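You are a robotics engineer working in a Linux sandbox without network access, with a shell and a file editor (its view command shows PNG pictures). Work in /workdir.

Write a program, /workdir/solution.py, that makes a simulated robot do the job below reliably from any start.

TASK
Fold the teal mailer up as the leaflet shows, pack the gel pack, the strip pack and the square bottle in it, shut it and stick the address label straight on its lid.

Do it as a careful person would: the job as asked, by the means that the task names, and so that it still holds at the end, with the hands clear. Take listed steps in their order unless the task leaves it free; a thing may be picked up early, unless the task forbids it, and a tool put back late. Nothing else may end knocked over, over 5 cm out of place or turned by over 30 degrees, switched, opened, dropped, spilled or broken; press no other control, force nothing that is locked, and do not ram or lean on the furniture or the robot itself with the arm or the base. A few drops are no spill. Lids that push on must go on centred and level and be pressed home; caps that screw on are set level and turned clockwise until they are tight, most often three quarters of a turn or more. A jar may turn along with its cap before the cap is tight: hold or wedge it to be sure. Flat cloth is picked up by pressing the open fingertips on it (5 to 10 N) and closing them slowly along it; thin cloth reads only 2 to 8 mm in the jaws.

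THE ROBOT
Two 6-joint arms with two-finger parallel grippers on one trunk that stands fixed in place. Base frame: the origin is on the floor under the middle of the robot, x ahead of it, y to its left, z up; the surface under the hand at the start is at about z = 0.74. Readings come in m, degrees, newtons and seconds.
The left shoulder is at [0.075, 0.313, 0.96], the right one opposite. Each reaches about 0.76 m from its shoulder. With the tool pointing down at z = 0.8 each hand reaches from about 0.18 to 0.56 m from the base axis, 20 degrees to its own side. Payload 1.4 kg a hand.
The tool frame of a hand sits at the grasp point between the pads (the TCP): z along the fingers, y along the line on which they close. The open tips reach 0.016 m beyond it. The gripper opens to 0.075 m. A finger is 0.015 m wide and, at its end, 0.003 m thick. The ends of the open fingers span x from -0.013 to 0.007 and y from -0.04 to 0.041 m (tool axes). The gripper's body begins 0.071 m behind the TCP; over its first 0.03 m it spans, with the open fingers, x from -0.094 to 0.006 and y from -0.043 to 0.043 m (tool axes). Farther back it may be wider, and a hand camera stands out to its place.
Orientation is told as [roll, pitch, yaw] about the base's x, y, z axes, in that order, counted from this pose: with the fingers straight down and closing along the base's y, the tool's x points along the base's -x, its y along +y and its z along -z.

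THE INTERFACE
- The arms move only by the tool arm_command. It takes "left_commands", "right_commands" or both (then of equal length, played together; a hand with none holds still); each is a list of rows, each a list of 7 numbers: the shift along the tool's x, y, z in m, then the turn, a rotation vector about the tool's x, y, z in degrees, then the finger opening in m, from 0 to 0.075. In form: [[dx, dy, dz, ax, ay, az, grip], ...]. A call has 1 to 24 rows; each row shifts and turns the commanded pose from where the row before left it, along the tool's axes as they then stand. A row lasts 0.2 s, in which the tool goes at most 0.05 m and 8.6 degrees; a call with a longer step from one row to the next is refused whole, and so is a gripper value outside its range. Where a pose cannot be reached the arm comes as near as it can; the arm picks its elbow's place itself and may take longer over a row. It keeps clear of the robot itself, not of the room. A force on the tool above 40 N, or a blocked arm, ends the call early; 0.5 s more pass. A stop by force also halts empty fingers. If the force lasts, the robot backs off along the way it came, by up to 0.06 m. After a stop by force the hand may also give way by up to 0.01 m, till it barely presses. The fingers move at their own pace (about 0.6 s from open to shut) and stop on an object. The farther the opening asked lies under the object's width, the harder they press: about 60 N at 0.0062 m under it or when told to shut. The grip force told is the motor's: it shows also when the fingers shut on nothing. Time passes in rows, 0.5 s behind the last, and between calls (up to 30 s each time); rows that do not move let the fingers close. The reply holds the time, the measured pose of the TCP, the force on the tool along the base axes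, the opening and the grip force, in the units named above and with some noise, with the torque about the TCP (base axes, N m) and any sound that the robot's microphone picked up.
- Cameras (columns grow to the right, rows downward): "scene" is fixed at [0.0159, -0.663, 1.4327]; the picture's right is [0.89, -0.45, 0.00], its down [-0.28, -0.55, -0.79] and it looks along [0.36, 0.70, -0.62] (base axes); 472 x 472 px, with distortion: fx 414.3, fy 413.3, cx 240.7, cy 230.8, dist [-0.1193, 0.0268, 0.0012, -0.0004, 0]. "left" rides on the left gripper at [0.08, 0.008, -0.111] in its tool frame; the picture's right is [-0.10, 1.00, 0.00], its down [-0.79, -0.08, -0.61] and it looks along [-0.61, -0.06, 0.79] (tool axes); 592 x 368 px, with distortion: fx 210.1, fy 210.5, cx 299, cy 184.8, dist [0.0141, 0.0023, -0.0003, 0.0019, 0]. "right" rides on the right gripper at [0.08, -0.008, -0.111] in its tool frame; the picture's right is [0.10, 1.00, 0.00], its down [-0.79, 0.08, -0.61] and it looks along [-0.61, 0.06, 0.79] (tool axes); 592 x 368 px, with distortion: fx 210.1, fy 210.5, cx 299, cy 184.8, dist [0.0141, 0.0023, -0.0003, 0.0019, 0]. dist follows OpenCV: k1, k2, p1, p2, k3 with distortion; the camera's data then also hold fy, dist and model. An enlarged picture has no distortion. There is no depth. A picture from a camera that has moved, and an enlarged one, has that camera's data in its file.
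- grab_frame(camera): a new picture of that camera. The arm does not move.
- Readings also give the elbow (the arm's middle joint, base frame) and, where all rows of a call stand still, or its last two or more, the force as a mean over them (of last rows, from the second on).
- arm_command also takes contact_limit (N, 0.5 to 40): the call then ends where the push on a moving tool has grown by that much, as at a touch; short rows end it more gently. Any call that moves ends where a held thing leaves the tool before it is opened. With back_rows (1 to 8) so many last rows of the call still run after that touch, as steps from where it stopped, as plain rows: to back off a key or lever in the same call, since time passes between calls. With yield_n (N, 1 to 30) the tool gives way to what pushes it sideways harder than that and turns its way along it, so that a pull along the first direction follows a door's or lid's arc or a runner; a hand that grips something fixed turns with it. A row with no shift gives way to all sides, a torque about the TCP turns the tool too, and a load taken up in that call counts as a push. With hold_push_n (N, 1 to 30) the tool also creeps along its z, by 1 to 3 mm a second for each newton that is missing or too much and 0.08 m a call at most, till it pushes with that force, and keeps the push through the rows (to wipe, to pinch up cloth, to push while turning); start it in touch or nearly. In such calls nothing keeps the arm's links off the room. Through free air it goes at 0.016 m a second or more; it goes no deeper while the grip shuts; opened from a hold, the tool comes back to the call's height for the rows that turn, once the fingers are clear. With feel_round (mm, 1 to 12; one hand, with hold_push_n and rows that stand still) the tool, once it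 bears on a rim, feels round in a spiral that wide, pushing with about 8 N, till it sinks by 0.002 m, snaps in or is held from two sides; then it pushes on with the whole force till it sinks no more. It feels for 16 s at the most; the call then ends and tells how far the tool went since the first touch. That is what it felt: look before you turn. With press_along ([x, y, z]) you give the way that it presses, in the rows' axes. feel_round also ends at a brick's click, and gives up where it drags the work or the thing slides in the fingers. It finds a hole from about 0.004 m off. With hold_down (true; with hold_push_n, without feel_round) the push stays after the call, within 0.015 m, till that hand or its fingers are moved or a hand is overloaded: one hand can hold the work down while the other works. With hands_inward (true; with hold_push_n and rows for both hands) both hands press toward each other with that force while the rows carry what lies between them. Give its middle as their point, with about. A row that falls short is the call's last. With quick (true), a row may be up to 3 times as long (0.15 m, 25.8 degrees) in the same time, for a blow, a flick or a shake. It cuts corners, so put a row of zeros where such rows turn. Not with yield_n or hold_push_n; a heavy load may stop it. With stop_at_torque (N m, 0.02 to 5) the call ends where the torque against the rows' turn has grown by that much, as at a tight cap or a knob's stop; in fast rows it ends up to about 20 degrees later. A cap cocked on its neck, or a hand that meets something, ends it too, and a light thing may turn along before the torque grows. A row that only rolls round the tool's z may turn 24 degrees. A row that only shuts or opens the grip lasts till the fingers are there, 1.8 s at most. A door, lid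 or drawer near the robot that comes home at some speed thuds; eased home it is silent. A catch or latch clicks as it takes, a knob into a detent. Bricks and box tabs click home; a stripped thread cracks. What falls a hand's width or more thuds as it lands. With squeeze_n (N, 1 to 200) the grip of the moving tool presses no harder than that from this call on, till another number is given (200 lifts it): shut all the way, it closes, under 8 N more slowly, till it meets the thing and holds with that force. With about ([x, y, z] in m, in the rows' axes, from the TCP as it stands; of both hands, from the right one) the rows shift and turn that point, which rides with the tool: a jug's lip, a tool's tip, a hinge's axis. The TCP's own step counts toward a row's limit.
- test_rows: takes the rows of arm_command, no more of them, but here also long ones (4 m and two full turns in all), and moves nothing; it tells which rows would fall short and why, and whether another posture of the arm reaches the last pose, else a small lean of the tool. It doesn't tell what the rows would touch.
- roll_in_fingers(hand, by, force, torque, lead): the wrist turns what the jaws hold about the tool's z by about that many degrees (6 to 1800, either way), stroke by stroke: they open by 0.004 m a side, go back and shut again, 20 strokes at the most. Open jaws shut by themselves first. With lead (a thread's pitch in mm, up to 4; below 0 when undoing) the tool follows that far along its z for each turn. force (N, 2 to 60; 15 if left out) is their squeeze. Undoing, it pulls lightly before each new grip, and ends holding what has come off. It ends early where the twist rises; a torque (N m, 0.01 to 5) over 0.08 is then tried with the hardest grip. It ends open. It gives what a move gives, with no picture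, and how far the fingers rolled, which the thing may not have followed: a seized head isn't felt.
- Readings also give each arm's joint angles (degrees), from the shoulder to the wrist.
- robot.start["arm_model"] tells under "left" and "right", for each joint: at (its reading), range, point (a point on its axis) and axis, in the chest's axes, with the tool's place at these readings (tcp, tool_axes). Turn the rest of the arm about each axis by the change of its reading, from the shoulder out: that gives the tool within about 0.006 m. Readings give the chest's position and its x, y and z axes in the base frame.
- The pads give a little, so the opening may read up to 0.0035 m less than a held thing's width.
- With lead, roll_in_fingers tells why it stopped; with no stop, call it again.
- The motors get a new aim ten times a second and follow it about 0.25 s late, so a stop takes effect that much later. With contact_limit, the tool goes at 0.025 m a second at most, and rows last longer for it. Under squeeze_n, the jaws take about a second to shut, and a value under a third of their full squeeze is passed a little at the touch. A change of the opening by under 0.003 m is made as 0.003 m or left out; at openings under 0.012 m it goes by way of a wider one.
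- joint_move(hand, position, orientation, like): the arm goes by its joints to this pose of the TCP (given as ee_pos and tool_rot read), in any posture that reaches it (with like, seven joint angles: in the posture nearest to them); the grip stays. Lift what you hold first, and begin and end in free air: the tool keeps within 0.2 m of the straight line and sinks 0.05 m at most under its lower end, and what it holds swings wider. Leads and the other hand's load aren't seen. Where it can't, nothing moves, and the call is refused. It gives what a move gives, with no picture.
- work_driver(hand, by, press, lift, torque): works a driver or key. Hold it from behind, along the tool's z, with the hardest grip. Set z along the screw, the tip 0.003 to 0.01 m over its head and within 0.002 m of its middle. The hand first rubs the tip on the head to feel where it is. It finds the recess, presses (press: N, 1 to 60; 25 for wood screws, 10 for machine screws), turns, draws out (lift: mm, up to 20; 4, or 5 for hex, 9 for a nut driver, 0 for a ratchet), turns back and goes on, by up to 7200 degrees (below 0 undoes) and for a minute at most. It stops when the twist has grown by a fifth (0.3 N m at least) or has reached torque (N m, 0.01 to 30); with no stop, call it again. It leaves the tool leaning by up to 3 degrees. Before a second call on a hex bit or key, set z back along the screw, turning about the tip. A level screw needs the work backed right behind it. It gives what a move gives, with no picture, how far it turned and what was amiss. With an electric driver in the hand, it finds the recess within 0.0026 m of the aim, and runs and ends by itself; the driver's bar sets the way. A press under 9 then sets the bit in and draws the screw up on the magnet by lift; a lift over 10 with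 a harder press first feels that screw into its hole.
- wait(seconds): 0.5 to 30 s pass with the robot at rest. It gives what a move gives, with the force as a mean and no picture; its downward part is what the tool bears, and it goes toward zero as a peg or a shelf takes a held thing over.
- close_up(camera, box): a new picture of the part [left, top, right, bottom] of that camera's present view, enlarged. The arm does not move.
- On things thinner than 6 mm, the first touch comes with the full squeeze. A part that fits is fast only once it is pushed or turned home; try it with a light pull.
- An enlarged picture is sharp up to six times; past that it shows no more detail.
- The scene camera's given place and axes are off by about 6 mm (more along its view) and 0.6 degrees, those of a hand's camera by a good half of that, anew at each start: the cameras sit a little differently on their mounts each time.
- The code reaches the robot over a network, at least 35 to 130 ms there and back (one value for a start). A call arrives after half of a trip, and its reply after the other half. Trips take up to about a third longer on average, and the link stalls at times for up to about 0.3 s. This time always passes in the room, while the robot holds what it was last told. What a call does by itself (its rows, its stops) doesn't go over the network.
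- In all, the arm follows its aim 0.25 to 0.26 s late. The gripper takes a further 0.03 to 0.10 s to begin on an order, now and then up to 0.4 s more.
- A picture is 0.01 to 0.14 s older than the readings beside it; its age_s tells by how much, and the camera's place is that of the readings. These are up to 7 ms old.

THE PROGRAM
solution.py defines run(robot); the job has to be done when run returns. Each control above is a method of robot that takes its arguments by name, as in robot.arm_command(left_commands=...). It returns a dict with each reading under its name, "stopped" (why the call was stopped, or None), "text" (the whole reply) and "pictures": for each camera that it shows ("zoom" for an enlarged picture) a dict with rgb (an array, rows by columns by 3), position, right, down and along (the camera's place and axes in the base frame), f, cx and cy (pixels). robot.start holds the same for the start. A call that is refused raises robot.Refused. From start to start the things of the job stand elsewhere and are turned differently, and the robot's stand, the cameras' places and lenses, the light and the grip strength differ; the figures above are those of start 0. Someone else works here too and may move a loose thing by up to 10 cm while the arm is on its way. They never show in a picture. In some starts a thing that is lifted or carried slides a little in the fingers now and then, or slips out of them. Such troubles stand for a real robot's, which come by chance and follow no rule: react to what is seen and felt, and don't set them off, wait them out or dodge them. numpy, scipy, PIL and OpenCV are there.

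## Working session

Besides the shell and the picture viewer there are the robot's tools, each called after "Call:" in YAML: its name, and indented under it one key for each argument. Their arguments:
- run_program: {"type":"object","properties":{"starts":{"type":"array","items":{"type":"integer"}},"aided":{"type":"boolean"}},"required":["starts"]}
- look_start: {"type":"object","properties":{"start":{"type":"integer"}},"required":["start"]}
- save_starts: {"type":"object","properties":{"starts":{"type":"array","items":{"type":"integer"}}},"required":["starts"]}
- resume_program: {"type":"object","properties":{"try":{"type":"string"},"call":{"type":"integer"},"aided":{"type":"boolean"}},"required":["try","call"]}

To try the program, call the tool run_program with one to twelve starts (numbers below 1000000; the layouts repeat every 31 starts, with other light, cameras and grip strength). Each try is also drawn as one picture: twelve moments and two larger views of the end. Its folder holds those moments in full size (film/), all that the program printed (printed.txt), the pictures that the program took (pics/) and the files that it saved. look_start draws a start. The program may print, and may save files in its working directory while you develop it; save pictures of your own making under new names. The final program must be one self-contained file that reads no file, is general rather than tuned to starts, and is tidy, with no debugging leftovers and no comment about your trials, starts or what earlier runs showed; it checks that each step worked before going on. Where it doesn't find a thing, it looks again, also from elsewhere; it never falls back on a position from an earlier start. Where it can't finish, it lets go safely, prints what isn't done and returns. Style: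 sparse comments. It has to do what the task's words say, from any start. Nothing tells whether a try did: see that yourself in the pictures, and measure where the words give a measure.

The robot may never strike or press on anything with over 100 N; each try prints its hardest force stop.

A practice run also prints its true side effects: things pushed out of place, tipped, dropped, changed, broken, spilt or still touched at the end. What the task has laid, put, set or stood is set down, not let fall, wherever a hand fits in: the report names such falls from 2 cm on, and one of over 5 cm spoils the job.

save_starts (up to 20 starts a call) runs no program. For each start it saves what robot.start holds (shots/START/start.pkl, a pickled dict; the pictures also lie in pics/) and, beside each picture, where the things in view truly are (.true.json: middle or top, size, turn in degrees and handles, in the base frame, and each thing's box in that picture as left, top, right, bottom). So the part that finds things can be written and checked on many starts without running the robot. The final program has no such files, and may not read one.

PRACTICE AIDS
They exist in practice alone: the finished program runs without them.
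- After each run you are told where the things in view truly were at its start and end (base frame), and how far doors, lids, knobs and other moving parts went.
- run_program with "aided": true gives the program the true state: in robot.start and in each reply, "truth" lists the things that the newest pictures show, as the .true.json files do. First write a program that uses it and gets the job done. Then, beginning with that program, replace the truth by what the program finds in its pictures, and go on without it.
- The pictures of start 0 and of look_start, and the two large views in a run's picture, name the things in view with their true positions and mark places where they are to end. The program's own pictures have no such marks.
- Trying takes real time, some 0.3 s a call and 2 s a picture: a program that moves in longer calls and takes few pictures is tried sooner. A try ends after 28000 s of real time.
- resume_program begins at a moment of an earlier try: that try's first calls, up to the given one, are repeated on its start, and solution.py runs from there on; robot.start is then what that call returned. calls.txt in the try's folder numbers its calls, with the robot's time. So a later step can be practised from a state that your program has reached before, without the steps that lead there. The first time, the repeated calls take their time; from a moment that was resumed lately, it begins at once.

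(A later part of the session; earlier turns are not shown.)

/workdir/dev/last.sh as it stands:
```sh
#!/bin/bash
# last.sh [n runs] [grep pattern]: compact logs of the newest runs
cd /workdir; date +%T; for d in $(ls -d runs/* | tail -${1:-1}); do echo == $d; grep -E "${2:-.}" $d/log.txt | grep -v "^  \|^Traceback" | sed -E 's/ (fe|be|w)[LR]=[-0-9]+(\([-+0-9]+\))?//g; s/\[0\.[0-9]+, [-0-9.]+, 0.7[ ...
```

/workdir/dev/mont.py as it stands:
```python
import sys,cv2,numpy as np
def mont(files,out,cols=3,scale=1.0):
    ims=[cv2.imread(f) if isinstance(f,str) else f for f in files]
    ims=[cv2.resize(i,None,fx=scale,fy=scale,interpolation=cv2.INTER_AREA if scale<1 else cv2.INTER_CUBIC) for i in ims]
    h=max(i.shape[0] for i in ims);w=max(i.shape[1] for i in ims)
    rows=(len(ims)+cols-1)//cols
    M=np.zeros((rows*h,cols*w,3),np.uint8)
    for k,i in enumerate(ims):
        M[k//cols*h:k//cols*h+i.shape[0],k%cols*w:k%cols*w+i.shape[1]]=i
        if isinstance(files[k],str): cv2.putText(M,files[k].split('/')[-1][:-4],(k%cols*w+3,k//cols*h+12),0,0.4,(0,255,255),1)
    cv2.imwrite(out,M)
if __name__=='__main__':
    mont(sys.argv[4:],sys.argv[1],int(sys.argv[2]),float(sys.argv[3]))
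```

```bash
cd /workdir; W=220 dev/last.sh 12 "Stopped\|done \|prised\|labelled"
```

```text
13:54:03
== runs/120_start48
== runs/120_start50
== runs/120_start52
== runs/120_start53
== runs/120_start55
== runs/120_start57
== runs/120_start59
== runs/120_start61
== runs/120_start64
== runs/120_start65
== runs/120_start66
== runs/120_start69
```

```bash
cd /workdir; for d in runs/120_*; do echo "== $d"; grep -h "done \|prised\|\] lid " $d/log.txt | sed -E 's/ +/ /g; s/\{.*//' | cut -c1-170; done; cat src/g_lid.py
```

```text
== runs/120_start48
[128] lid taken 22 0 2.2 2.5
[553] lid 96 91
[570] prised 15 [ 0.8 -0.5 -1.1] 1.46 
[578] hover [ 48.1 -41.7 79.6 42.2 30.8 22.8 -50.1 23.9 22.5 -44. -46.2 82.7] [ 0. 0.2 -0.5] [ 33.3 -34.1 -1.1] TRUE label [0.383, -0.022, 0.854] -78.0 t41 [0.822, 0.885]
[583] hover [ 52.2 -23.2 66.4 46.9 48.5 8.7 -45.4 42.4 8.6 -39.9 -27.4 69.1] [ 0. 0. -0.1] [ 33.8 -34.2 -1.7] TRUE label [0.401, -0.024, 0.84] -78.0 t42 [0.808, 0.872] li
[585] TRUE label [0.402, -0.023, 0.831] -79.0 t39 [0.801, 0.862] lid [0.39, -0.002, 0.797] None 91.5 box [0.389, -0.002, 0.741] -83.0
[587] TRUE label [0.39, -0.026, 0.806] -84.0 t3 [0.797, 0.815] lid [0.39, -0.002, 0.797] None 91.4 box [0.389, -0.002, 0.741] -83.0
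[593] TRUE label [0.39, -0.025, 0.803] -84.0 t10 [0.797, 0.809] lid [0.389, -0.002, 0.797] None 91.5 box [0.389, -0.002, 0.741] -83.0
[602] TRUE label [0.39, -0.026, 0.799] -84.0 t3 [0.796, 0.802] lid [0.39, -0.003, 0.797] None 91.5 box [0.389, -0.003, 0.741] -83.0
[607] TRUE label [0.39, -0.026, 0.799] -84.0 t3 [0.796, 0.802] lid [0.39, -0.003, 0.797] None 91.5 box [0.389, -0.003, 0.741] -83.0
[615] done [ 2.6 -2.4 0.5] -1.01 95 TRUE label [0.39, -0.027, 0.799] -84.0 t3 [0.797, 0.802] lid [0.39, -0.003, 0.797] None 91.4 box [0.389, -0.003, 0.741] -83.0
== runs/120_start50
[129] lid taken 20 0 2.2 2.5
[590] lid 60 53
== runs/120_start52
[136] lid taken 22 0 2.4 2.4
== runs/120_start53
[129] lid taken 20 0 2.2 2.4
[562] lid 61 53
== runs/120_start55
[128] lid taken 20 0 2.1 2.4
[543] lid 96 91
[570] prised 15 [-0.4 0.6 0. ] 1.32 
== runs/120_start57
[128] lid taken 22 0 2.0 2.3
[535] lid 96 91
[562] prised 15 [-0.6 0.2 0.9] 1.45 
[570] hover [ 47.3 -43.4 81.9 44.4 26.7 22. -48. 23.4 21.5 -45. -45.2 83.4] [0. 0.3 1.7] [ 31.4 -31.7 -1.8] TRUE label [0.409, -0.03, 0.853] -73.0 t43 [0.821, 0.886] lid 
[575] hover [ 50.3 -22.5 70.2 45.2 47.3 10.2 -47. 41. 9.6 -41.8 -27.4 71.6] [-0. 0.4 -0.3] [ 33.4 -30.8 -1.4] TRUE label [0.429, -0.027, 0.841] -71.0 t43 [0.809, 0.873] l
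[577] TRUE label [0.432, -0.027, 0.83] -72.0 t38 [0.801, 0.859] lid [0.415, -0.008, 0.798] None 91.5 box [0.414, -0.008, 0.741] -77.0
[579] TRUE label [0.418, -0.029, 0.806] -77.0 t3 [0.797, 0.815] lid [0.416, -0.007, 0.798] None 91.5 box [0.415, -0.007, 0.741] -77.0
[585] TRUE label [0.418, -0.029, 0.8] -77.0 t4 [0.797, 0.803] lid [0.416, -0.007, 0.797] None 91.5 box [0.415, -0.007, 0.741] -77.0
[594] TRUE label [0.418, -0.029, 0.799] -77.0 t3 [0.796, 0.802] lid [0.416, -0.007, 0.797] None 91.5 box [0.415, -0.007, 0.741] -77.0
[599] TRUE label [0.418, -0.029, 0.799] -77.0 t3 [0.796, 0.802] lid [0.415, -0.008, 0.797] None 91.4 box [0.415, -0.008, 0.741] -77.0
[607] done [ 1.1 -2.7 0.6] -0.27 95 TRUE label [0.418, -0.029, 0.799] -77.0 t3 [0.797, 0.802] lid [0.416, -0.008, 0.797] None 91.3 box [0.415, -0.008, 0.741] -77.0
== runs/120_start59
[174] lid taken 22 0 2.4 2.4
[639] lid 96 91
[656] prised 15 [-0.7 0.1 0.9] 1.42 
[664] hover [ 49.2 -39.9 81.4 37.7 30. 22.3 -53.9 18.7 25.9 -42.3 -50. 86.6] [-0. -2.2 -3.6] [ 31.5 -31.4 -2.8] TRUE label [0.41, -0.023, 0.854] -72.0 t42 [0.822, 0.887] 
[669] hover [ 50.8 -21.4 70.1 46.7 48.6 10.2 -45.6 43.6 9.7 -41.4 -25.2 71.3] [0. 0.3 0.5] [ 31.5 -31.7 -3.7] TRUE label [0.432, -0.024, 0.841] -75.0 t42 [0.809, 0.873] l
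[671] TRUE label [0.433, -0.022, 0.831] -75.0 t39 [0.801, 0.861] lid [0.417, -0.003, 0.797] None 91.4 box [0.416, -0.003, 0.741] -80.0
[673] TRUE label [0.418, -0.024, 0.806] -79.0 t3 [0.797, 0.815] lid [0.417, -0.003, 0.797] None 91.4 box [0.417, -0.003, 0.741] -80.0
[679] TRUE label [0.418, -0.024, 0.8] -80.0 t5 [0.797, 0.803] lid [0.417, -0.003, 0.797] None 91.5 box [0.417, -0.003, 0.741] -80.0
[688] TRUE label [0.419, -0.024, 0.799] -79.0 t3 [0.796, 0.801] lid [0.417, -0.003, 0.797] None 91.5 box [0.417, -0.003, 0.741] -80.0
[693] TRUE label [0.418, -0.024, 0.799] -79.0 t3 [0.796, 0.801] lid [0.417, -0.003, 0.797] None 91.5 box [0.417, -0.003, 0.741] -80.0
[701] done [ 0.5 -2.2 0. ] 0.23 95 TRUE label [0.418, -0.024, 0.799] -79.0 t3 [0.797, 0.801] lid [0.417, -0.003, 0.797] None 91.4 box [0.417, -0.003, 0.741] -80.0
== runs/120_start61
[130] lid taken 22 0 2.3 2.5
[561] lid 96 91
[578] prised 15 [-1.9 0.2 2.3] 1.1 
[586] hover [ 51.5 -41.1 81.3 48.8 31. 23.6 -44. 27.9 22.5 -40.8 -41.7 83.8] [-0. 0.7 2.3] [ 27.9 -33.7 -4.4] TRUE label [0.391, -0.041, 0.854] -86.0 t42 [0.822, 0.886] l
[591] hover [ 52.6 -24.3 66.4 45.7 47.1 8.4 -46.6 39.2 8.1 -39.5 -30.4 68.8] [ 0. 0.2 -1.1] [ 29.2 -33.8 -3.8] TRUE label [0.404, -0.04, 0.84] -83.0 t42 [0.808, 0.872] li
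[596] hover [ 53.6 -23.7 68.2 49.1 47.5 9.5 -43.4 42.6 9.4 -38.6 -27. 70.2] [-0. 0.1 0.8] [ 28.9 -34. -4.5] TRUE label [0.406, -0.042, 0.841] -85.0 t41 [0.809, 0.873] lid
[601] hover [ 49.4 -22.7 72.1 43.8 47.9 13. -48.5 42.3 13.7 -42.8 -27.2 74.5] [-0. -0.5 0.2] [ 29.7 -32.6 -4.6] TRUE label [0.407, -0.038, 0.844] -84.0 t41 [0.812, 0.875]
[606] hover [ 51.1 -22.3 69.2 45.4 48.7 10.4 -47.1 41.9 9.5 -41.1 -27.5 70.7] [ 0. 0.5 -0.2] [ 29.9 -32.6 -4.5] TRUE label [0.407, -0.039, 0.841] -83.0 t41 [0.809, 0.873]
[608] TRUE label [0.408, -0.042, 0.83] -83.0 t38 [0.801, 0.86] lid [0.397, -0.017, 0.797] None 91.4 box [0.396, -0.017, 0.741] -89.0
[610] TRUE label [0.397, -0.04, 0.806] -89.0 t3 [0.797, 0.815] lid [0.397, -0.017, 0.797] None 91.4 box [0.396, -0.017, 0.741] -89.0
[616] TRUE label [0.397, -0.039, 0.8] -89.0 t5 [0.797, 0.803] lid [0.397, -0.017, 0.797] None 91.5 box [0.396, -0.017, 0.741] -89.0
[625] TRUE label [0.398, -0.038, 0.799] -88.0 t3 [0.797, 0.802] lid [0.397, -0.016, 0.797] None 91.5 box [0.397, -0.016, 0.741] -89.0
[630] TRUE label [0.397, -0.038, 0.799] -88.0 t3 [0.797, 0.802] lid [0.397, -0.016, 0.797] None 91.5 box [0.396, -0.016, 0.741] -89.0
[638] done [1.1 0.3 0.2] 0.23 96 TRUE label [0.397, -0.038, 0.799] -88.0 t3 [0.797, 0.802] lid [0.397, -0.016, 0.797] None 91.4 box [0.396, -0.016, 0.741] -89.0
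== runs/120_start64
[164] lid taken 20 0 2.2 2.5
[596] lid 96 91
[613] prised 15 [-1.9 0.9 2. ] 2.23 
[621] hover [ 49.3 -39.6 79.9 47.3 33.2 23. -45.7 30.1 19.8 -43.2 -40. 81. ] [0. 1.9 2.4] [ 30.5 -34.8 -2.1] TRUE label [0.403, -0.026, 0.853] -78.0 t42 [0.821, 0.885] li
[626] hover [ 53.7 -25.3 65.9 46.7 45.4 7. -45.5 37.6 7.5 -38.3 -31.2 68.9] [-0. -0.3 -1. ] [ 32.4 -34.8 -2.3] TRUE label [0.414, -0.027, 0.838] -76.0 t42 [0.805, 0.87] l
[631] hover [ 53.1 -22.7 68.9 48.5 47.2 8.7 -44.1 42.9 9.4 -39.2 -25.3 71.9] [ 0. -0.4 1.3] [ 32.2 -35.4 -3.2] TRUE label [0.419, -0.027, 0.84] -77.0 t43 [0.808, 0.873] l
[633] TRUE label [0.419, -0.026, 0.83] -76.0 t39 [0.801, 0.86] lid [0.404, -0.004, 0.797] None 91.4 box [0.404, -0.004, 0.741] -82.0
[635] TRUE label [0.407, -0.026, 0.806] -82.0 t3 [0.797, 0.815] lid [0.405, -0.004, 0.797] None 91.5 box [0.404, -0.004, 0.741] -82.0
[641] TRUE label [0.407, -0.026, 0.8] -82.0 t4 [0.797, 0.803] lid [0.405, -0.004, 0.797] None 91.5 box [0.404, -0.004, 0.741] -82.0
[651] TRUE label [0.407, -0.026, 0.8] -81.0 t3 [0.797, 0.802] lid [0.405, -0.004, 0.797] None 91.5 box [0.404, -0.004, 0.741] -82.0
[657] TRUE label [0.407, -0.026, 0.799] -82.0 t3 [0.797, 0.802] lid [0.405, -0.004, 0.797] None 91.4 box [0.404, -0.004, 0.741] -82.0
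[665] done [ 1.7 -1.3 0.7] 0.1 96 TRUE label [0.407, -0.026, 0.8] -82.0 t3 [0.797, 0.802] lid [0.405, -0.004, 0.797] None 91.4 box [0.404, -0.004, 0.741] -82.0
== runs/120_start65
[144] lid taken 20 0 2.3 2.3
[565] lid 95 91
[582] prised 15 [0.6 0.2 1.8] 20.15 
[590] hover [ 48.9 -42.1 81. 47.2 30. 23.5 -45.4 27.2 21.2 -43.4 -43. 81.7] [-0. 1.4 2.1] [ 30.4 -33. -3. ] TRUE label [0.39, -0.035, 0.853] -83.0 t41 [0.821, 0.885] lid 
[595] hover [ 53. -26.3 64.9 46.8 44.9 6.3 -45.9 38. 5.7 -39.3 -31.2 67.4] [ 0. 0.4 -0. ] [ 31.5 -32.3 -2.9] TRUE label [0.403, -0.036, 0.838] -81.0 t42 [0.805, 0.87] lid
[600] hover [ 51.7 -22.3 68.3 45.1 48.4 9.4 -47.1 41. 9.9 -40.3 -28.2 70.8] [ 0. -0.3 -1. ] [ 31. -32.8 -2.8] TRUE label [0.406, -0.035, 0.841] -80.0 t42 [0.809, 0.873] l
[602] TRUE label [0.409, -0.037, 0.831] -82.0 t39 [0.801, 0.861] lid [0.396, -0.013, 0.797] None 91.5 box [0.396, -0.013, 0.741] -86.0
[604] TRUE label [0.396, -0.038, 0.806] -87.0 t2 [0.798, 0.815] lid [0.397, -0.013, 0.797] None 91.5 box [0.396, -0.013, 0.741] -86.0
[610] TRUE label [0.394, -0.038, 0.799] -85.0 t3 [0.797, 0.801] lid [0.394, -0.014, 0.797] None 91.5 box [0.393, -0.014, 0.741] -85.0
[619] TRUE label [0.394, -0.039, 0.799] -85.0 t3 [0.797, 0.801] lid [0.394, -0.014, 0.797] None 91.5 box [0.393, -0.014, 0.741] -85.0
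[624] TRUE label [0.394, -0.039, 0.799] -85.0 t3 [0.797, 0.801] lid [0.393, -0.014, 0.797] None 91.4 box [0.393, -0.014, 0.741] -85.0
[632] done [ 4.2 -1.4 0.1] -0.61 96 TRUE label [0.394, -0.039, 0.799] -85.0 t3 [0.797, 0.801] lid [0.393, -0.014, 0.797] None 91.4 box [0.393, -0.014, 0.741] -85.0
== runs/120_start66
[148] lid taken 22 0 2.1 2.3
[562] lid 95 91
[579] prised 15 [-1.4 -0.4 1.6] 0.52 
[587] hover [ 48.3 -41. 80.2 41.1 31.1 23.1 -51.2 23.5 23.7 -43.7 -46.4 84.1] [-0. -0.4 -0.8] [ 32.7 -32. -2.8] TRUE label [0.398, -0.032, 0.853] -73.0 t41 [0.821, 0.885]
[592] hover [ 51.1 -21.8 67.3 44.3 49.3 9. -47.8 41.8 9.6 -40.9 -27.8 69.9] [-0. -0.4 -1.1] [ 34.4 -32. -3.4] TRUE label [0.416, -0.032, 0.84] -73.0 t41 [0.808, 0.871] li
[594] TRUE label [0.42, -0.034, 0.83] -75.0 t38 [0.801, 0.859] lid [0.403, -0.012, 0.797] None 91.5 box [0.402, -0.012, 0.741] -79.0
[596] TRUE label [0.406, -0.034, 0.806] -79.0 t3 [0.797, 0.815] lid [0.403, -0.012, 0.797] None 91.5 box [0.402, -0.012, 0.741] -79.0
[602] TRUE label [0.406, -0.034, 0.802] -80.0 t9 [0.797, 0.808] lid [0.403, -0.012, 0.797] None 91.5 box [0.402, -0.012, 0.741] -79.0
[611] TRUE label [0.407, -0.035, 0.799] -80.0 t3 [0.797, 0.801] lid [0.404, -0.013, 0.797] None 91.5 box [0.403, -0.013, 0.741] -79.0
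[616] TRUE label [0.406, -0.035, 0.799] -80.0 t3 [0.797, 0.801] lid [0.403, -0.013, 0.797] None 91.4 box [0.403, -0.013, 0.741] -79.0
[624] done [ 1.6 -1. 0.4] -1.01 95 TRUE label [0.406, -0.035, 0.799] -80.0 t3 [0.797, 0.801] lid [0.403, -0.013, 0.797] None 91.4 box [0.403, -0.013, 0.741] -79.0
== runs/120_start69
[136] lid taken 22 0 2.2 2.4
[565] lid 96 91
[582] prised 15 [-0.4 0.1 0.3] 1.33 
[590] hover [ 46.5 -40.1 81.8 33.4 30.8 24. -58.4 18.4 28. -45. -50.6 88.4] [ 0. -2.5 -3.7] [ 35.3 -33.6 -2.3] TRUE label [0.415, -0.03, 0.856] -67.0 t41 [0.823, 0.889] l
[595] hover [ 52.8 -21. 70.1 46.9 49. 10.2 -45.3 42.8 11.1 -39.3 -26.1 72.4] [ 0. -0.5 -0.2] [ 35.8 -34. -3.6] TRUE label [0.437, -0.035, 0.842] -70.0 t42 [0.81, 0.874] l
[597] TRUE label [0.439, -0.034, 0.833] -71.0 t41 [0.801, 0.864] lid [0.421, -0.014, 0.797] None 91.5 box [0.421, -0.014, 0.741] -76.0
[599] TRUE label [0.423, -0.033, 0.806] -75.0 t3 [0.797, 0.815] lid [0.422, -0.013, 0.797] None 91.5 box [0.422, -0.014, 0.741] -76.0
[605] TRUE label [0.423, -0.033, 0.799] -76.0 t4 [0.796, 0.802] lid [0.422, -0.014, 0.797] None 91.5 box [0.421, -0.014, 0.741] -76.0
[615] TRUE label [0.423, -0.033, 0.799] -75.0 t3 [0.796, 0.801] lid [0.422, -0.013, 0.797] None 91.5 box [0.421, -0.013, 0.741] -76.0
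[621] TRUE label [0.423, -0.033, 0.799] -75.0 t3 [0.796, 0.801] lid [0.422, -0.013, 0.797] None 91.4 box [0.421, -0.013, 0.741] -76.0
[629] done [-0.8 -3. -0.1] 0.25 95 TRUE label [0.423, -0.033, 0.799] -75.0 t3 [0.796, 0.801] lid [0.422, -0.013, 0.797] None 91.4 box [0.421, -0.013, 0.741] -76.0


# ---------------------------------------------------------------- the lid

class Comb:
    """A hand that comes over a crease: one fingertip folds the panel toward the other, which stays behind the lid."""

    def __init__(self, name, flip, along, slant):
        self.name, self.flip, self.along, self.slant = name, flip, along, slant

    def aim(self, frame, angle, radius, tilt, width, back=0, **folds):
        _, at, out, _ = PANELS[self.name]
        side = abs(np.cross(out, Z))
        inward, closing = Z * cos(angle) - out * sin(angle), Z * cos(tilt) + out * sin(tilt)
        z = (Z * sin(tilt) - out * cos(tilt)) * cos(self.slant) - side * sin(self.slant)
        tip = at + side * self.along + radius * (out * cos(angle) + Z * sin(angle)) - HALF * inward
        tip = tip - closing * (width / 2 + 3 * (inward @ closing > 0))
        T = frame @ pose(tip, np.c_[np.cross(self.flip * closing, z), self.flip * closing, z])
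        return Aim(backed(T, back), width, frame[:3, :3] @ inward, {**folds, self.name: max(0, angle)},
                   family('lid') if angle > -10 else ())


class Closer(Folder):
    # The fold, the fingertip's distance from the crease, the hand's tilt and its opening.
    WING = np.array([(-25, 35, 15, 14), (5, 33, 15, 14), (45, 31, 12, 30), (90, 30, 5, 50), (125, 30, 0, 44),
                     (155, 31, 0, 27), (176, 31, 0, 7)], float)
    FLAP = np.array([(-22, 45, 15, 24), (5, 44, 15, 24), (45, 42, 15, 44), (85, 38, 25, 58), (113, 35, 35, 50)], float)
    AJAR, CORNER = 18, 38

    def lid_frame(self, angle):
        return self.sight.place @ frames({'back': self.sight.folds['back'], 'lid': angle})['lid']

    def hold_lid(self, arm, frame, inset, widths):
        """Checks the pinch on the lid and presses the mailer down with it; from now on the hand tells where the lid is."""
        if not widths[0] < arm.width < widths[1]:
            raise Failure('the fingers have missed the lid')
        frame = frame @ pose(Z * (apply(inv(frame), arm.at[:3, 3])[2] - HALF - inset))
        self.anchor = arm.name, inv(arm.at) @ frame
        self.go(arm, Aim(arm.at, 0, -Z * 12), rest=1)

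    def held_lid(self):
        """Renews the mailer's place and the lid's fold from the hand that holds the lid."""
        name, offset = self.anchor
        T = getattr(self, name).at
        normal, (x, _, z) = (T @ offset)[:3, 2], inv(offset)[:3, 3]
        angle, yaw = np.degrees(np.arcsin(-normal[2])), bearing(normal) + 90
        on_lid = T[:3, 3] - normal * (z - HALF)
        across = 54 - (on_lid[2] - TABLE - 58 - HALF) * np.tan(np.radians(angle))
        self.sight.expect_place(flat(*(on_lid - turn(Z * yaw) @ (x, across, 0))[:2], yaw), 4)
        self.sight.expect('back', 90, 1)
        self.sight.expect('lid', angle, 3)
        return self.lid_frame(angle)

    def comb_aim(self, comb, table, stage, frame, **more):
        return comb.aim(frame, *(np.interp(stage, 10 * np.arange(len(table)), column) for column in table.T), **more)

    def take_lid(self, arm):
        s, place = arm.side, self.sight.place

        def taking(flip, along, slant):
            pinch = Pinch('lid', flip, -s * along, 86, -s * slant)
            return [{arm: pinch.aim(place, {'back': self.sight.folds['back'], 'lid': 0}, 40, back=back)} for back in (75, 0)]

        before, there = (scene[arm] for scene in self.plan_scenes(taking, (55, 35), (20, 25), SIGNS[1]))
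        self.travel(arm, before, there)
        self.go(arm, Aim(there.T, 0), rest=3)
        self.hold_lid(arm, self.lid_frame(0), 0, (1, 4.5))

    def fold_wing(self, s):
        """Folds a wing flat on the lid and keeps both pinched."""
        arm, upright = self.arm_at(s), self.held_lid()

        def combing(*stance):
            comb = Comb(('wing', s), *stance)
            aims = [self.comb_aim(comb, self.WING, stage, upright, back=back) for stage, back in ((0, 40), (0, 0), (30, 0), (60, 0))]
            if s < 0:
                aims.append(self.comb_aim(comb, self.WING, 60, self.lid_frame(self.AJAR), lid=self.AJAR, flap=116))
                aims[-1].touch = ['lid', comb.name]
            return [{arm: aim} for aim in aims]

        def aim_at(stage):
            return self.comb_aim(comb, self.WING, stage, self.held_lid())

        stance = self.plan(combing, (162, 35), (12, 20), SIGNS[1])
        comb = Comb(('wing', s), *stance)
        self.travel(arm, combing(*stance)[0][arm], aim_at(0).T)
        effort = 3
        for stages in ((12, 16), (20, 25, 30), (40, 50)):
            effort = self.steer(arm, aim_at, stages, effort, 7)
            snap(self, f'wing{stages[-1]}', (arm.name,), arm=arm)
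        self.go(arm, Aim(arm.goal, 0), Aim(aim_at(60).T, 0), rest=3)
        snap(self, 'squeezed', (arm.name,), arm=arm)
        self.sight.expect(('wing', s), 172, 3)
        self.hold_lid(arm, self.held_lid(), 2, (3.5, 11))
        self.held_lid()
        log(err(self))

    def leave_wing(self, s):
        arm = self.arm_at(s)
        self.go(arm, Aim(arm.at, 0), Aim(arm.at, 24), rest=2)
        ahead = self.way((0, -1, 0))
        self.go(arm, Aim(shifted(backed(arm.goal, 15), ahead * 12), 50), Aim(shifted(backed(arm.goal, 50), ahead * 20), 70),
                Aim(shifted(backed(arm.goal, 95), ahead * 20), 70), speed=80)
        self.sight.expect(('wing', s), 101, 5)
        snap(self, 'wing', (arm.name,), arm=arm)

    def corner_aim(self, comb, lid):
        """The corner of lid and flap, held between the fingertips and pushed toward the table."""
        aim = comb.aim(self.lid_frame(lid), *self.FLAP[-1, :3], self.CORNER, lid=lid)
        slope = np.clip(lid - 30, 0, 20)
        aim.push = self.way((0, sin(slope), -cos(slope)))
        return aim

    def fold_flap(self):
        arm, holder = self.right, self.left
        grasp = inv(self.held_lid()) @ holder.at
        self.go(holder, *[Aim(self.lid_frame(a) @ grasp, 0, -Z * 12) for a in (self.AJAR / 2, self.AJAR)], speed=60, rest=1)
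        ajar = self.held_lid()
        snap(self, 'ajar', ('right',), arm=self.left)

        def aim_at(stage):
            return self.comb_aim(comb, self.FLAP, stage, self.held_lid())

        def combing(*stance):
            comb = Comb('flap', *stance)
            aims = [self.comb_aim(comb, self.FLAP, k, ajar, back=back) for k, back in ((0, 20), (0, 0), (40, 0))]
            return [{arm: aim} for aim in aims] + [{arm: self.corner_aim(comb, 68), holder: Aim(self.rest_pose(holder), 0)}]

        stance = self.plan(combing, (20, 15), (25, 25), SIGNS[1])
        comb = Comb('flap', *stance)
        self.travel(arm, combing(*stance)[0][arm], aim_at(0).T)
        effort = 6
        for stages in ((12, 16), (20, 25), (30, 35), (40,)):
            effort = self.steer(arm, aim_at, stages, effort, 11)
            snap(self, f'flap{stages[-1]}', (arm.name,), arm=arm)
            log(err(self))
        self.sight.expect('flap', 112, 4)
        corner = self.corner_aim(comb, self.sight.folds['lid'])
        self.go(arm, Aim(corner.T, corner.grip, arm.push), speed=20, rest=2)
        self.go(arm, Aim(corner.T, corner.grip, corner.push * 6))
        snap(self, 'corner', (arm.name,), arm=arm)
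        return comb

    def shut(self, comb):
        arm = self.right
        effort = 5
        for lid in (25, 31, 38, 45, 51, 56, 60, 64, 69):
            aim = self.corner_aim(comb, lid)
            self.go(arm, Aim(aim.T, aim.grip, aim.push * effort), speed=90)
            way = unit(self.way((0, -cos(lid), -sin(lid))) + aim.push)
            effort = np.clip(effort + 0.25 * (aim.T - arm.at)[:3, 3] @ way, 2, 7.5 - lid / 25)
            snap(self, f'lid{lid}', ('left',), arm=arm); log('effort', effort)
        save(self, 'tucked')
        start = self.corner_aim(comb, 69)
        for lid, lean, width, push in ((69, 17, 58, 4), (72, 34, 75, 4), (81, 34, 75, 5), (90, 34, 75, 6), (90, 34, 75, 10)):
            R = turn(self.way(-X) * lean) @ start.T[:3, :3]
            tip = apply(self.lid_frame(lid), (comb.along, 183, -1))
            self.go(arm, Aim(pose(tip + R[:, 1] * comb.flip * width / 2, R), width, -Z * push), speed=50, rest=1)
            snap(self, f'down{lid}', ('left',), arm=arm)
        self.robot.wait(seconds=10)
        self.go(arm, shifted(arm.goal, Z * 60), rest=3)
        for name in family('lid'):
            self.sight.expect(name, 90, 1)
        snap(self, 'free', ('scene', 'left'), arm=arm)

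    def close(self):
        self.look(self.left, self.right, moved=6)
        self.take_side(1)
        self.set_tray(flat(max(self.edge + 50, 390), 0, -90))
        save(self, 'square')
        self.take_lid(self.left)
        self.fold_wing(1)
        self.let_go(self.left, 40, 75)
        self.fold_wing(-1)
        self.leave_wing(1)
        save(self, 'wings')
        comb = self.fold_flap()
        self.leave_wing(-1)
        self.shut(comb)
        self.park(self.right)
        self.park(self.left)
```

```bash
cd /workdir; cat dev/part.sh dev/show.sh; for s in 50 53 48; do echo == $s; grep -h "lid[0-9]\|corner\|down[0-9]\|free\|effort" runs/120_start$s/log.txt | sed -E 's/ +/ /g' | cut -c1-150 | grep -v "effort" | tail -16; done
```

```text
#!/bin/bash
# part.sh run_start from-pattern [n lines]
cd /workdir; sed -n "/$2/,\$p" runs/$1/log.txt | grep -v "^  \|^Traceback" | head -${3:-40} | sed -E 's/ (fe|be|o|t|i)[LR]=(79|8[0-9]|9[0-9]|10[01])(\([-+][0-9]+\))?//g; s/ +/ /g; s/\[ /[/g; s/\.([] ])/\1/g' | cut -c1-${W:-200}
#!/bin/bash
# usage: show.sh [start] [cols] [scale] [glob]
cd /workdir; d=$(ls -d runs/*_start${1:-*} | sort | tail -1); echo $d; date +%T; sed -E 's/ (fe|be|o|t|i)[LR]=(79|8[0-9]|9[0-9]|10[01])//g; s/ +/ /g' $d/log.txt | cut -c1-${W:-260}
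rm -f pics/m.png; ls $d/${4:-s*}.jpg >/dev/null 2>&1 && python3 dev/mont.py pics/m.png ${2:-5} ${3:-0.65} $d/${4:-s*}.jpg
== 50
[546] corner [0.393, -0.004, 0.741] -90.0 t0 wL=172 flap=113 lid=21 tL=92 wR=103 beL=90 iL=88 oL=90 feL=90 back=91 | r at [ 18.3 19.9 130.1] goal [ 20
[551] lid25 [0.393, -0.004, 0.741] -90.0 t0 flap=107 lid=36 wR=103 wL=103 tR=92 tL=92 front=90 back=91 iR=88 oR=90 | r at [ 19.7 4.6 120.4] goal [ 20.
[553] lid31 [0.393, -0.004, 0.741] -90.0 t0 flap=107 lid=42 wR=103 tR=92 wL=103 front=90 tL=92 iR=88 back=91 feR=90 | r at [ 20. -1.7 114.3] goal [ 20
[555] lid38 [0.393, -0.004, 0.741] -90.0 t0 flap=107 lid=49 wR=103 tR=92 front=90 wL=103 tL=92 iR=88 feR=90 back=91 | r at [ 20.2 -7.8 106.9] goal [ 2
[558] lid45 [0.393, -0.004, 0.741] -90.0 t0 flap=98 lid=53 wR=103 front=90 tR=92 wL=103 tL=92 feR=90 iR=88 oR=90 | r at [ 20.4 -14.7 104.1] goal [ 20.
[560] lid51 [0.393, -0.004, 0.741] -90.0 t0 flap=94 lid=58 wR=103 front=90 tR=92 feR=90 iR=88 wL=103 tL=92 oR=90 | r at [ 21. -20.1 97. ] goal [ 20. -
[562] lid56 [0.393, -0.004, 0.741] -90.0 t0 flap=92 lid=64 front=90 wR=103 tR=92 feR=90 iR=88 oR=90 tL=92 wL=103 | r at [ 21.1 -24. 90.5] goal [ 20. -
[564] lid60 [0.393, -0.004, 0.741] -90.0 t0 flap=90 lid=68 front=90 wR=103 tR=92 feR=90 iR=88 oR=90 tL=92 wL=103 | r at [ 21.4 -25.8 84.1] goal [ 20. 
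[566] lid64 [0.393, -0.004, 0.741] -90.0 t0 flap=88 lid=71 front=90 wR=103 tR=92 feR=90 iR=88 oR=90 tL=92 wL=103 | r at [ 22.1 -27.5 78.7] goal [ 20. 
[568] lid69 [0.395, -0.004, 0.741] -90.0 t0 flap=84 front=90 lid=76 wR=103 tR=92 feR=90 iR=88 oR=90 tL=92 wL=103 | r at [ 22.1 -30.1 71.5] goal [ 20. 
[570] down69 [0.394, -0.004, 0.741] -90.0 t0 flap=64 front=90 lid=73 wR=103 tR=92 feR=90 iR=88 oR=90 tL=92 wL=103 | r at [ 22.3 -39. 75.4] goal [ 20. 
[572] down72 [0.392, -0.005, 0.741] -90.0 t0 flap=64 lid=74 front=90 wR=103 tR=92 feR=90 iR=88 tL=92 oR=90 wL=103 | r at [ 22.6 -46.3 80. ] goal [ 20.
[574] down81 [0.392, -0.005, 0.741] -90.0 t0 flap=61 front=90 lid=84 wR=103 feR=90 tR=92 iR=88 oR=90 tL=92 wL=103 | r at [ 21.5 -50.2 67.9] goal [ 20.
[576] down90 [0.392, -0.005, 0.741] -90.0 t0 flap=52 front=90 lid=85 wR=103 feR=90 tR=92 iR=88 oR=90 tL=92 wL=103 | r at [ 21.1 -50.6 64.7] goal [ 20.
[578] down90 [0.392, -0.005, 0.741] -90.0 t0 flap=49 front=91 lid=86 wR=103 feR=90 tR=92 iR=88 oR=90 tL=92 wL=103 | r at [ 21.5 -50.9 63.3] goal [ 20.
[582] free [0.381, -0.013, 0.741] -92.0 t0 flap=50 lid=53 wR=103 front=91 wL=103 tL=92 tR=92 feR=90 iR=88 oL=90 | r at [ 21.2 -53.3 120.5] goal [ 20. 
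== 53
[518] corner [0.386, -0.011, 0.741] -90.0 t0 wL=172 flap=110 lid=22 tL=90 wR=103 oL=90 feL=90 tR=83 back=91 iR=96 | r at [ 21. 18.4 132.8] goal [ 21.2
[523] lid25 [0.386, -0.011, 0.741] -90.0 t0 flap=106 lid=32 wR=103 wL=103 tR=83 tL=90 front=90 back=91 iR=96 oR=90 feR=90 | r at [ 21.6 6.7 125.5] goa
[525] lid31 [0.386, -0.011, 0.741] -90.0 t0 flap=106 lid=38 wR=103 wL=103 tR=83 front=90 tL=90 iR=96 back=91 oR=90 | r at [ 22.1 -0.7 118.5] goal [ 21
[527] lid38 [0.386, -0.011, 0.741] -90.0 t0 flap=105 lid=46 wR=103 tR=83 front=90 wL=103 iR=96 tL=90 feR=90 oR=90 back=91 | r at [ 22.2 -7.9 110. ] go
[529] lid45 [0.386, -0.011, 0.741] -90.0 t0 flap=105 lid=53 wR=103 front=90 tR=83 iR=96 feR=90 wL=103 oR=90 tL=90 back=91 | r at [ 22.7 -13. 101.1] go
[532] lid51 [0.386, -0.011, 0.741] -90.0 t0 flap=101 lid=58 wR=103 front=90 tR=83 feR=90 iR=96 oR=90 wL=103 tL=90 back=91 | r at [ 22.6 -18.5 95.6] go
[534] lid56 [0.386, -0.011, 0.741] -90.0 t0 flap=100 lid=60 wR=103 front=90 tR=83 feR=90 iR=96 oR=90 tL=90 wL=103 back=91 | r at [ 22.9 -20.7 92.4] go
[536] lid60 [0.387, -0.011, 0.741] -90.0 t0 flap=100 lid=60 wR=103 front=90 tR=83 feR=90 iR=96 oR=90 tL=90 wL=103 back=91 | r at [ 22.3 -22.4 91.2] go
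[538] lid64 [0.388, -0.01, 0.741] -90.0 t0 flap=102 lid=60 front=91 wR=103 tR=83 feR=90 iR=96 oR=90 tL=90 wL=103 back=91 | r at [ 22. -20.3 89.5] goal
[540] lid69 [0.394, -0.007, 0.741] -90.0 t0 flap=102 lid=60 front=91 wR=103 tR=83 feR=90 iR=96 oR=90 wL=103 tL=90 back=91 | r at [ 18.1 -16.2 89.3] go
[542] down69 [0.39, -0.01, 0.741] -91.0 t0 flap=62 front=91 lid=72 wR=103 tR=83 feR=90 iR=96 oR=90 tL=90 wL=103 beR=90 | r at [ 22.4 -37.2 76.2] goal 
[544] down72 [0.389, -0.011, 0.741] -91.0 t0 flap=62 lid=73 front=91 wR=103 tR=83 feR=90 iR=96 oR=90 tL=90 wL=103 beR=90 | r at [ 22.6 -44. 81.7] goal
[546] down81 [0.389, -0.011, 0.741] -91.0 t0 flap=62 front=91 lid=83 wR=103 feR=90 tR=83 iR=96 oR=90 tL=90 beR=90 back=91 | r at [ 21.6 -47.8 69.4] go
[548] down90 [0.389, -0.011, 0.741] -91.0 t0 flap=51 front=91 lid=86 wR=103 feR=90 tR=83 iR=96 oR=90 tL=90 beR=90 back=91 | r at [ 21.5 -48.5 65.1] go
[550] down90 [0.389, -0.011, 0.741] -91.0 t0 flap=48 front=91 lid=86 wR=103 feR=90 tR=83 iR=96 oR=90 tL=90 beR=90 back=91 | r at [ 21.7 -48.5 64.1] go
[554] free [0.381, -0.015, 0.741] -93.0 t0 flap=48 lid=53 wR=103 front=91 wL=103 tL=90 tR=83 feR=90 iR=96 oR=90 oL=90 | r at [ 21.9 -53.5 121.1] goal 
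== 48
[510] corner [0.38, 0.001, 0.741] -87.0 t0 wL=172 flap=116 lid=20 tL=89 wR=103 beL=90 iL=90 oL=90 feL=90 tR=90 | r at [ 20.5 18.9 131.7] goal [ 21.2 1
[515] lid25 [0.38, 0.001, 0.741] -87.0 t0 flap=115 lid=29 wR=103 wL=103 tR=90 tL=89 back=91 front=90 iR=90 oR=90 beR=90 | r at [ 21.4 9.5 124.4] goal 
[517] lid31 [0.38, 0.001, 0.741] -87.0 t0 flap=115 lid=35 wR=103 tR=90 wL=103 front=90 back=91 tL=89 iR=90 oR=90 feR=90 | r at [ 21.1 2.4 118.7] goal 
[519] lid38 [0.38, 0.001, 0.741] -87.0 t0 flap=115 lid=42 wR=103 tR=90 front=90 wL=103 iR=90 back=91 feR=90 tL=89 oR=90 | r at [ 21.5 -4.2 110.8] goal
[521] lid45 [0.38, 0.001, 0.741] -87.0 t0 flap=115 lid=50 wR=103 tR=90 front=90 iR=90 feR=90 wL=103 oR=90 back=91 tL=89 | r at [ 21.8 -9.9 101.8] goal
[523] lid51 [0.38, 0.001, 0.741] -87.0 t0 flap=115 lid=56 wR=103 front=90 tR=90 iR=90 feR=90 oR=90 back=91 wL=103 beR=90 | r at [ 22.5 -13.5 94.6] goa
[525] lid56 [0.38, 0.001, 0.741] -87.0 t0 flap=114 lid=60 wR=103 front=90 tR=90 feR=90 iR=90 oR=90 back=91 wL=103 beR=90 | r at [ 22.2 -16.6 88.3] goa
[527] lid60 [0.38, 0.0, 0.741] -87.0 t0 flap=114 lid=64 front=90 wR=103 tR=90 feR=90 iR=90 oR=90 back=91 wL=103 beR=90 | r at [ 22.2 -19.2 82.8] goal 
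[529] lid64 [0.38, 0.0, 0.741] -87.0 t0 flap=113 lid=68 front=90 wR=103 tR=90 feR=90 iR=90 oR=90 back=91 wL=103 beR=90 | r at [ 22. -21.5 77.6] goal [
[531] lid69 [0.38, 0.0, 0.741] -87.0 t0 flap=109 lid=71 front=90 wR=103 tR=90 feR=90 iR=90 oR=90 back=91 wL=103 beR=90 | r at [ 22.2 -24.4 74.2] goal 
[533] down69 [0.378, 0.0, 0.741] -88.0 t0 flap=103 lid=65 front=88 wR=103 tR=90 feR=90 iR=90 oR=90 wL=103 back=91 beR=90 | r at [ 21.9 -30.4 80.3] goa
[535] down72 [0.377, 0.0, 0.741] -88.0 t0 flap=103 lid=69 front=88 wR=103 tR=90 feR=90 iR=90 oR=90 wL=103 back=91 tL=89 | r at [ 21. -39.2 83. ] goal 
[537] down81 [0.377, 0.0, 0.741] -88.0 t0 flap=97 lid=82 front=89 wR=103 tR=90 feR=90 iR=90 oR=90 back=91 beR=90 wL=103 | r at [ 21.4 -44.1 69.2] goal
[539] down90 [0.374, -0.002, 0.741] -89.0 t0 front=89 flap=88 lid=91 wR=103 feR=90 tR=90 iR=90 oR=90 back=91 beR=90 wL=103 | r at [ 22.8 -48.2 58.9] g
[541] down90 [0.374, -0.002, 0.741] -89.0 t0 front=89 flap=88 lid=91 wR=103 feR=90 tR=90 iR=90 oR=90 back=91 beR=90 wL=103 | r at [ 23.5 -48.7 58.1] g
[545] free [0.374, -0.002, 0.741] -89.0 t0 lid=91 front=89 flap=88 tR=90 tL=89 wR=103 feR=90 iR=90 oR=90 oL=90 wL=103 | r at [ 20.4 -54.3 121.5] goal 
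```

```bash
cd /workdir; for s in 50 53 48; do echo == $s; grep -h "flap40\|\] corner\|\] lid[0-9]\|effort" runs/120_start$s/log.txt | sed -E 's/\[0\.[^|]*(flap=[0-9]+)[^|]*\|/\1/; s/ +/ /g' | cut -c1-130 | paste -s -d' \n' | head -11; done; echo; for d in runs/120_* runs/097_* runs/09[0-6]*; do [ -f $d/log.txt ] && echo -n "$(basename $d): " && for t in flap40 corner lid25 lid45 lid56 lid64 down69; do grep -h "\] $t " $d/log.txt | head -1 | grep -o "flap=[0-9]*\|lid=[0-9]*" | sort | tr -d 'a-z=' | paste -s -d/ | tr '\n' ' '; done; echo; done | grep "/"
```

```text
== 50
[541] flap40 flap=103 r at [ 21.4 20.6 128.5] goal [ 20. 17.3 128.6] F [-1.3 1.6 -4.9] w 49.9 [546] corner flap=113 r at [ 18.3 19.9 130.1] goal [ 20. 11.3 130.2] F [-0.3 -1.9 -7.5] w 37.9
[551] lid25 flap=107 r at [ 19.7 4.6 120.4] goal [ 20. 4.2 125.5] F [-0. -0.1 -3. ] w 38.3 [551] effort 3.99
[553] lid31 flap=107 r at [ 20. -1.7 114.3] goal [ 20. -2.4 119.9] F [ 0.5 -0.5 -1. ] w 38.4 [553] effort 2.86
[555] lid38 flap=107 r at [ 20.2 -7.8 106.9] goal [ 20. -9.3 112.6] F [ 0.8 -0.7 0.8] w 38.4 [555] effort 2.0
[558] lid45 flap=98 r at [ 20.4 -14.7 104.1] goal [ 20. -15.3 104.4] F [ 0.2 -0.4 0.4] w 38.0 [558] effort 2.0
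[560] lid51 flap=94 r at [ 21. -20.1 97. ] goal [ 20. -19.6 97. ] F [-0.2 0.8 -1.2] w 38.0 [560] effort 2.01
[562] lid56 flap=92 r at [ 21.1 -24. 90.5] goal [ 20. -22.6 90.4] F [ 0.1 0.4 -0.6] w 38.0 [562] effort 2.0
[564] lid60 flap=90 r at [ 21.4 -25.8 84.1] goal [ 20. -24.6 85. ] F [-0.1 0.4 -0.6] w 37.9 [564] effort 2.0
[566] lid64 flap=88 r at [ 22.1 -27.5 78.7] goal [ 20. -26.2 79.4] F [ 0.1 -0. 0.2] w 37.9 [566] effort 2.0
[568] lid69 flap=84 r at [ 22.1 -30.1 71.5] goal [ 20. -27.6 72.4] F [-0.6 2.2 -2.7] w 37.9 [568] effort 2.0
== 53
[515] flap40 flap=97 r at [ 23.4 17. 132.8] goal [ 21.4 15.8 128.5] F [-0.2 2.3 -4.3] w 49.9 [518] corner flap=110 r at [ 21. 18.4 132.8] goal [ 21.2 11.4 130.3] F [-0.3 -1.6 -6.7] w 37.8
[523] lid25 flap=106 r at [ 21.6 6.7 125.5] goal [ 21.2 4.2 125.5] F [-0.1 -0.2 -4.8] w 38.1 [523] effort 5.35
[525] lid31 flap=106 r at [ 22.1 -0.7 118.5] goal [ 21.2 -2.4 119.9] F [-0.1 -0.3 -4.1] w 38.3 [525] effort 5.25
[527] lid38 flap=105 r at [ 22.2 -7.9 110. ] goal [ 21.2 -9.3 112.6] F [ 0.2 -0.1 -2.8] w 38.3 [527] effort 4.79
[529] lid45 flap=105 r at [ 22.7 -13. 101.1] goal [ 21.2 -15.3 104.4] F [ 0.2 -0. -1.7] w 38.3 [529] effort 4.14
[532] lid51 flap=101 r at [ 22.6 -18.5 95.6] goal [ 21.2 -19.6 97. ] F [-0.1 -0.6 -0.9] w 38.1 [532] effort 3.86
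[534] lid56 flap=100 r at [ 22.9 -20.7 92.4] goal [ 21.2 -22.6 90.4] F [-0.3 0.7 -2.5] w 37.8 [534] effort 4.41
[536] lid60 flap=100 r at [ 22.3 -22.4 91.2] goal [ 21.2 -24.6 85. ] F [-0.9 2.3 -5.8] w 38.1 [536] effort 5.1
[538] lid64 flap=102 r at [ 22. -20.3 89.5] goal [ 21.2 -26.2 79.4] F [ -1.7 4.1 -10.2] w 38.5 [538] effort 4.94
[540] lid69 flap=102 r at [ 18.1 -16.2 89.3] goal [ 21.2 -27.6 72.4] F [-1.6 3.3 -9.1] w 38.9 [540] effort 4.74
== 48
[505] flap40 flap=109 r at [ 23.2 20.5 127.1] goal [ 21.2 17.6 128.9] F [-1. 2.2 -4.2] w 50.2 [510] corner flap=116 r at [ 20.5 18.9 131.7] goal [ 21.2 11.8 130.5] F [-0.6 -1.7 -8.5] w 37.9
[515] lid25 flap=115 r at [ 21.4 9.5 124.4] goal [ 21.2 4.2 125.5] F [-0.6 -0.3 -5.4] w 38.2 [515] effort 5.49
[517] lid31 flap=115 r at [ 21.1 2.4 118.7] goal [ 21.2 -2.4 119.9] F [-0.2 -0.3 -5. ] w 38.3 [517] effort 5.82
[519] lid38 flap=115 r at [ 21.5 -4.2 110.8] goal [ 21.2 -9.3 112.6] F [-0. 0. -4.3] w 38.3 [519] effort 5.88
[521] lid45 flap=115 r at [ 21.8 -9.9 101.8] goal [ 21.2 -15.3 104.4] F [-0.1 0.2 -3.6] w 38.3 [521] effort 5.6
[523] lid51 flap=115 r at [ 22.5 -13.5 94.6] goal [ 21.2 -19.6 97. ] F [ 0.1 0. -2.1] w 38.3 [523] effort 5.28
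[525] lid56 flap=114 r at [ 22.2 -16.6 88.3] goal [ 21.2 -22.6 90.4] F [ 0.5 -0.9 -0.8] w 38.3 [525] effort 4.94
[527] lid60 flap=114 r at [ 22.2 -19.2 82.8] goal [ 21.2 -24.6 85. ] F [ 0.8 -1.6 0.4] w 38.3 [527] effort 4.51
[529] lid64 flap=113 r at [ 22. -21.5 77.6] goal [ 21.2 -26.2 79.4] F [ 0.6 -1.7 -0.3] w 38.4 [529] effort 4.13
[531] lid69 flap=109 r at [ 22.2 -24.4 74.2] goal [ 21.2 -27.6 72.4] F [ 0.2 -0.6 -1.7] w 38.2 [531] effort 4.59

120_start48: 109/21 116/20 115/29 115/50 114/60 113/68 103/65 
120_start50: 103/22 113/21 107/36 98/53 92/64 88/71 64/73 
120_start53: 97/22 110/22 106/32 105/53 100/60 102/60 62/72 
120_start55: 110/21 115/20 113/30 112/50 112/61 112/68 103/66 
120_start57: 103/21 116/21 116/27 116/47 116/58 115/67 103/66 
120_start59: 102/22 116/21 116/30 115/52 114/62 112/69 103/67 
120_start61: 106/22 116/22 116/27 116/47 116/56 115/64 103/67 
120_start64: 102/22 116/22 116/28 116/49 116/59 116/67 103/66 
120_start65: 110/21 112/20 112/30 112/50 109/60 108/68 102/70 
120_start66: 104/22 116/20 115/29 114/50 111/62 109/71 102/67 
120_start69: 105/22 116/20 114/33 111/51 106/61 104/69 103/68 
097_start62: 99/22 116/21 115/30 115/50 114/60 112/67 103/66 
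097_start67: 99/23 116/23 114/29 114/49 111/60 108/68 101/73 
097_start71: 105/22 116/22 116/27 116/47 115/59 106/71 102/70 
097_start72: 105/22 116/22 116/29 116/48 114/58 111/66 103/67 
097_start74: 97/22 113/22 116/32 115/51 112/60 110/67 103/69 
097_start76: 97/22 115/22 112/33 112/52 108/62 106/70 102/67 
097_start77: 105/21 116/20 116/28 113/52 110/64 104/72 101/72 
097_start87: 106/22 116/22 116/28 116/48 116/60 116/68 103/64 
097_start89: 98/22 112/22 110/31 109/51 108/61 104/69 102/72 
097_start91: 109/22 116/20 116/29 114/51 114/62 111/69 103/66 
090_start0: 109/22 116/20    115/66 103/65 
090_start12: 110/21 116/20    113/69 103/67 
090_start20: 108/21 116/20    116/64 104/66 
090_start29: 106/22 116/22    109/68 103/65 
090_start6: 108/21 116/20    113/72 102/70 
091_start11: 104/21 116/21    115/65 103/65 
091_start13: 102/22 116/22    115/63 105/63 
091_start16: 101/22 115/21    110/63 104/63 
091_start2: 105/21 116/20    115/66 103/66 
091_start20: 107/22 116/21    114/70 103/67 
091_start23: 108/21 116/20    111/68 103/65 
091_start3: 101/22 116/22    114/65 104/67 
091_start30: 100/22 116/21    111/70 103/67 
091_start4: 107/20 116/20    113/70 103/68 
091_start7: 106/22 116/21    112/64 104/64 
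091_start8: 106/21 116/21    106/69 104/64 
094_start13: 107/21 116/21    108/69 103/67 
094_start15: 106/22 116/22    107/69 102/69 
094_start16: 103/23 115/21    102/74 100/77 
094_start19: 102/22 113/21    83/75 64/73 
094_start24: 104/20 116/20    110/73 102/69 
094_start25: 110/23 116/22    112/72 102/68 
094_start28: 100/22 116/21    106/70 102/73 
```

```bash
cd /workdir; rm -f pics/m.png; python3 dev/mont.py pics/m.png 4 0.6 runs/120_start50/s*_{corner,lid25,lid45,lid56}*.jpg runs/120_start48/s*_{corner,lid25,lid45,lid56}*.jpg
```

```text
(no output)
```

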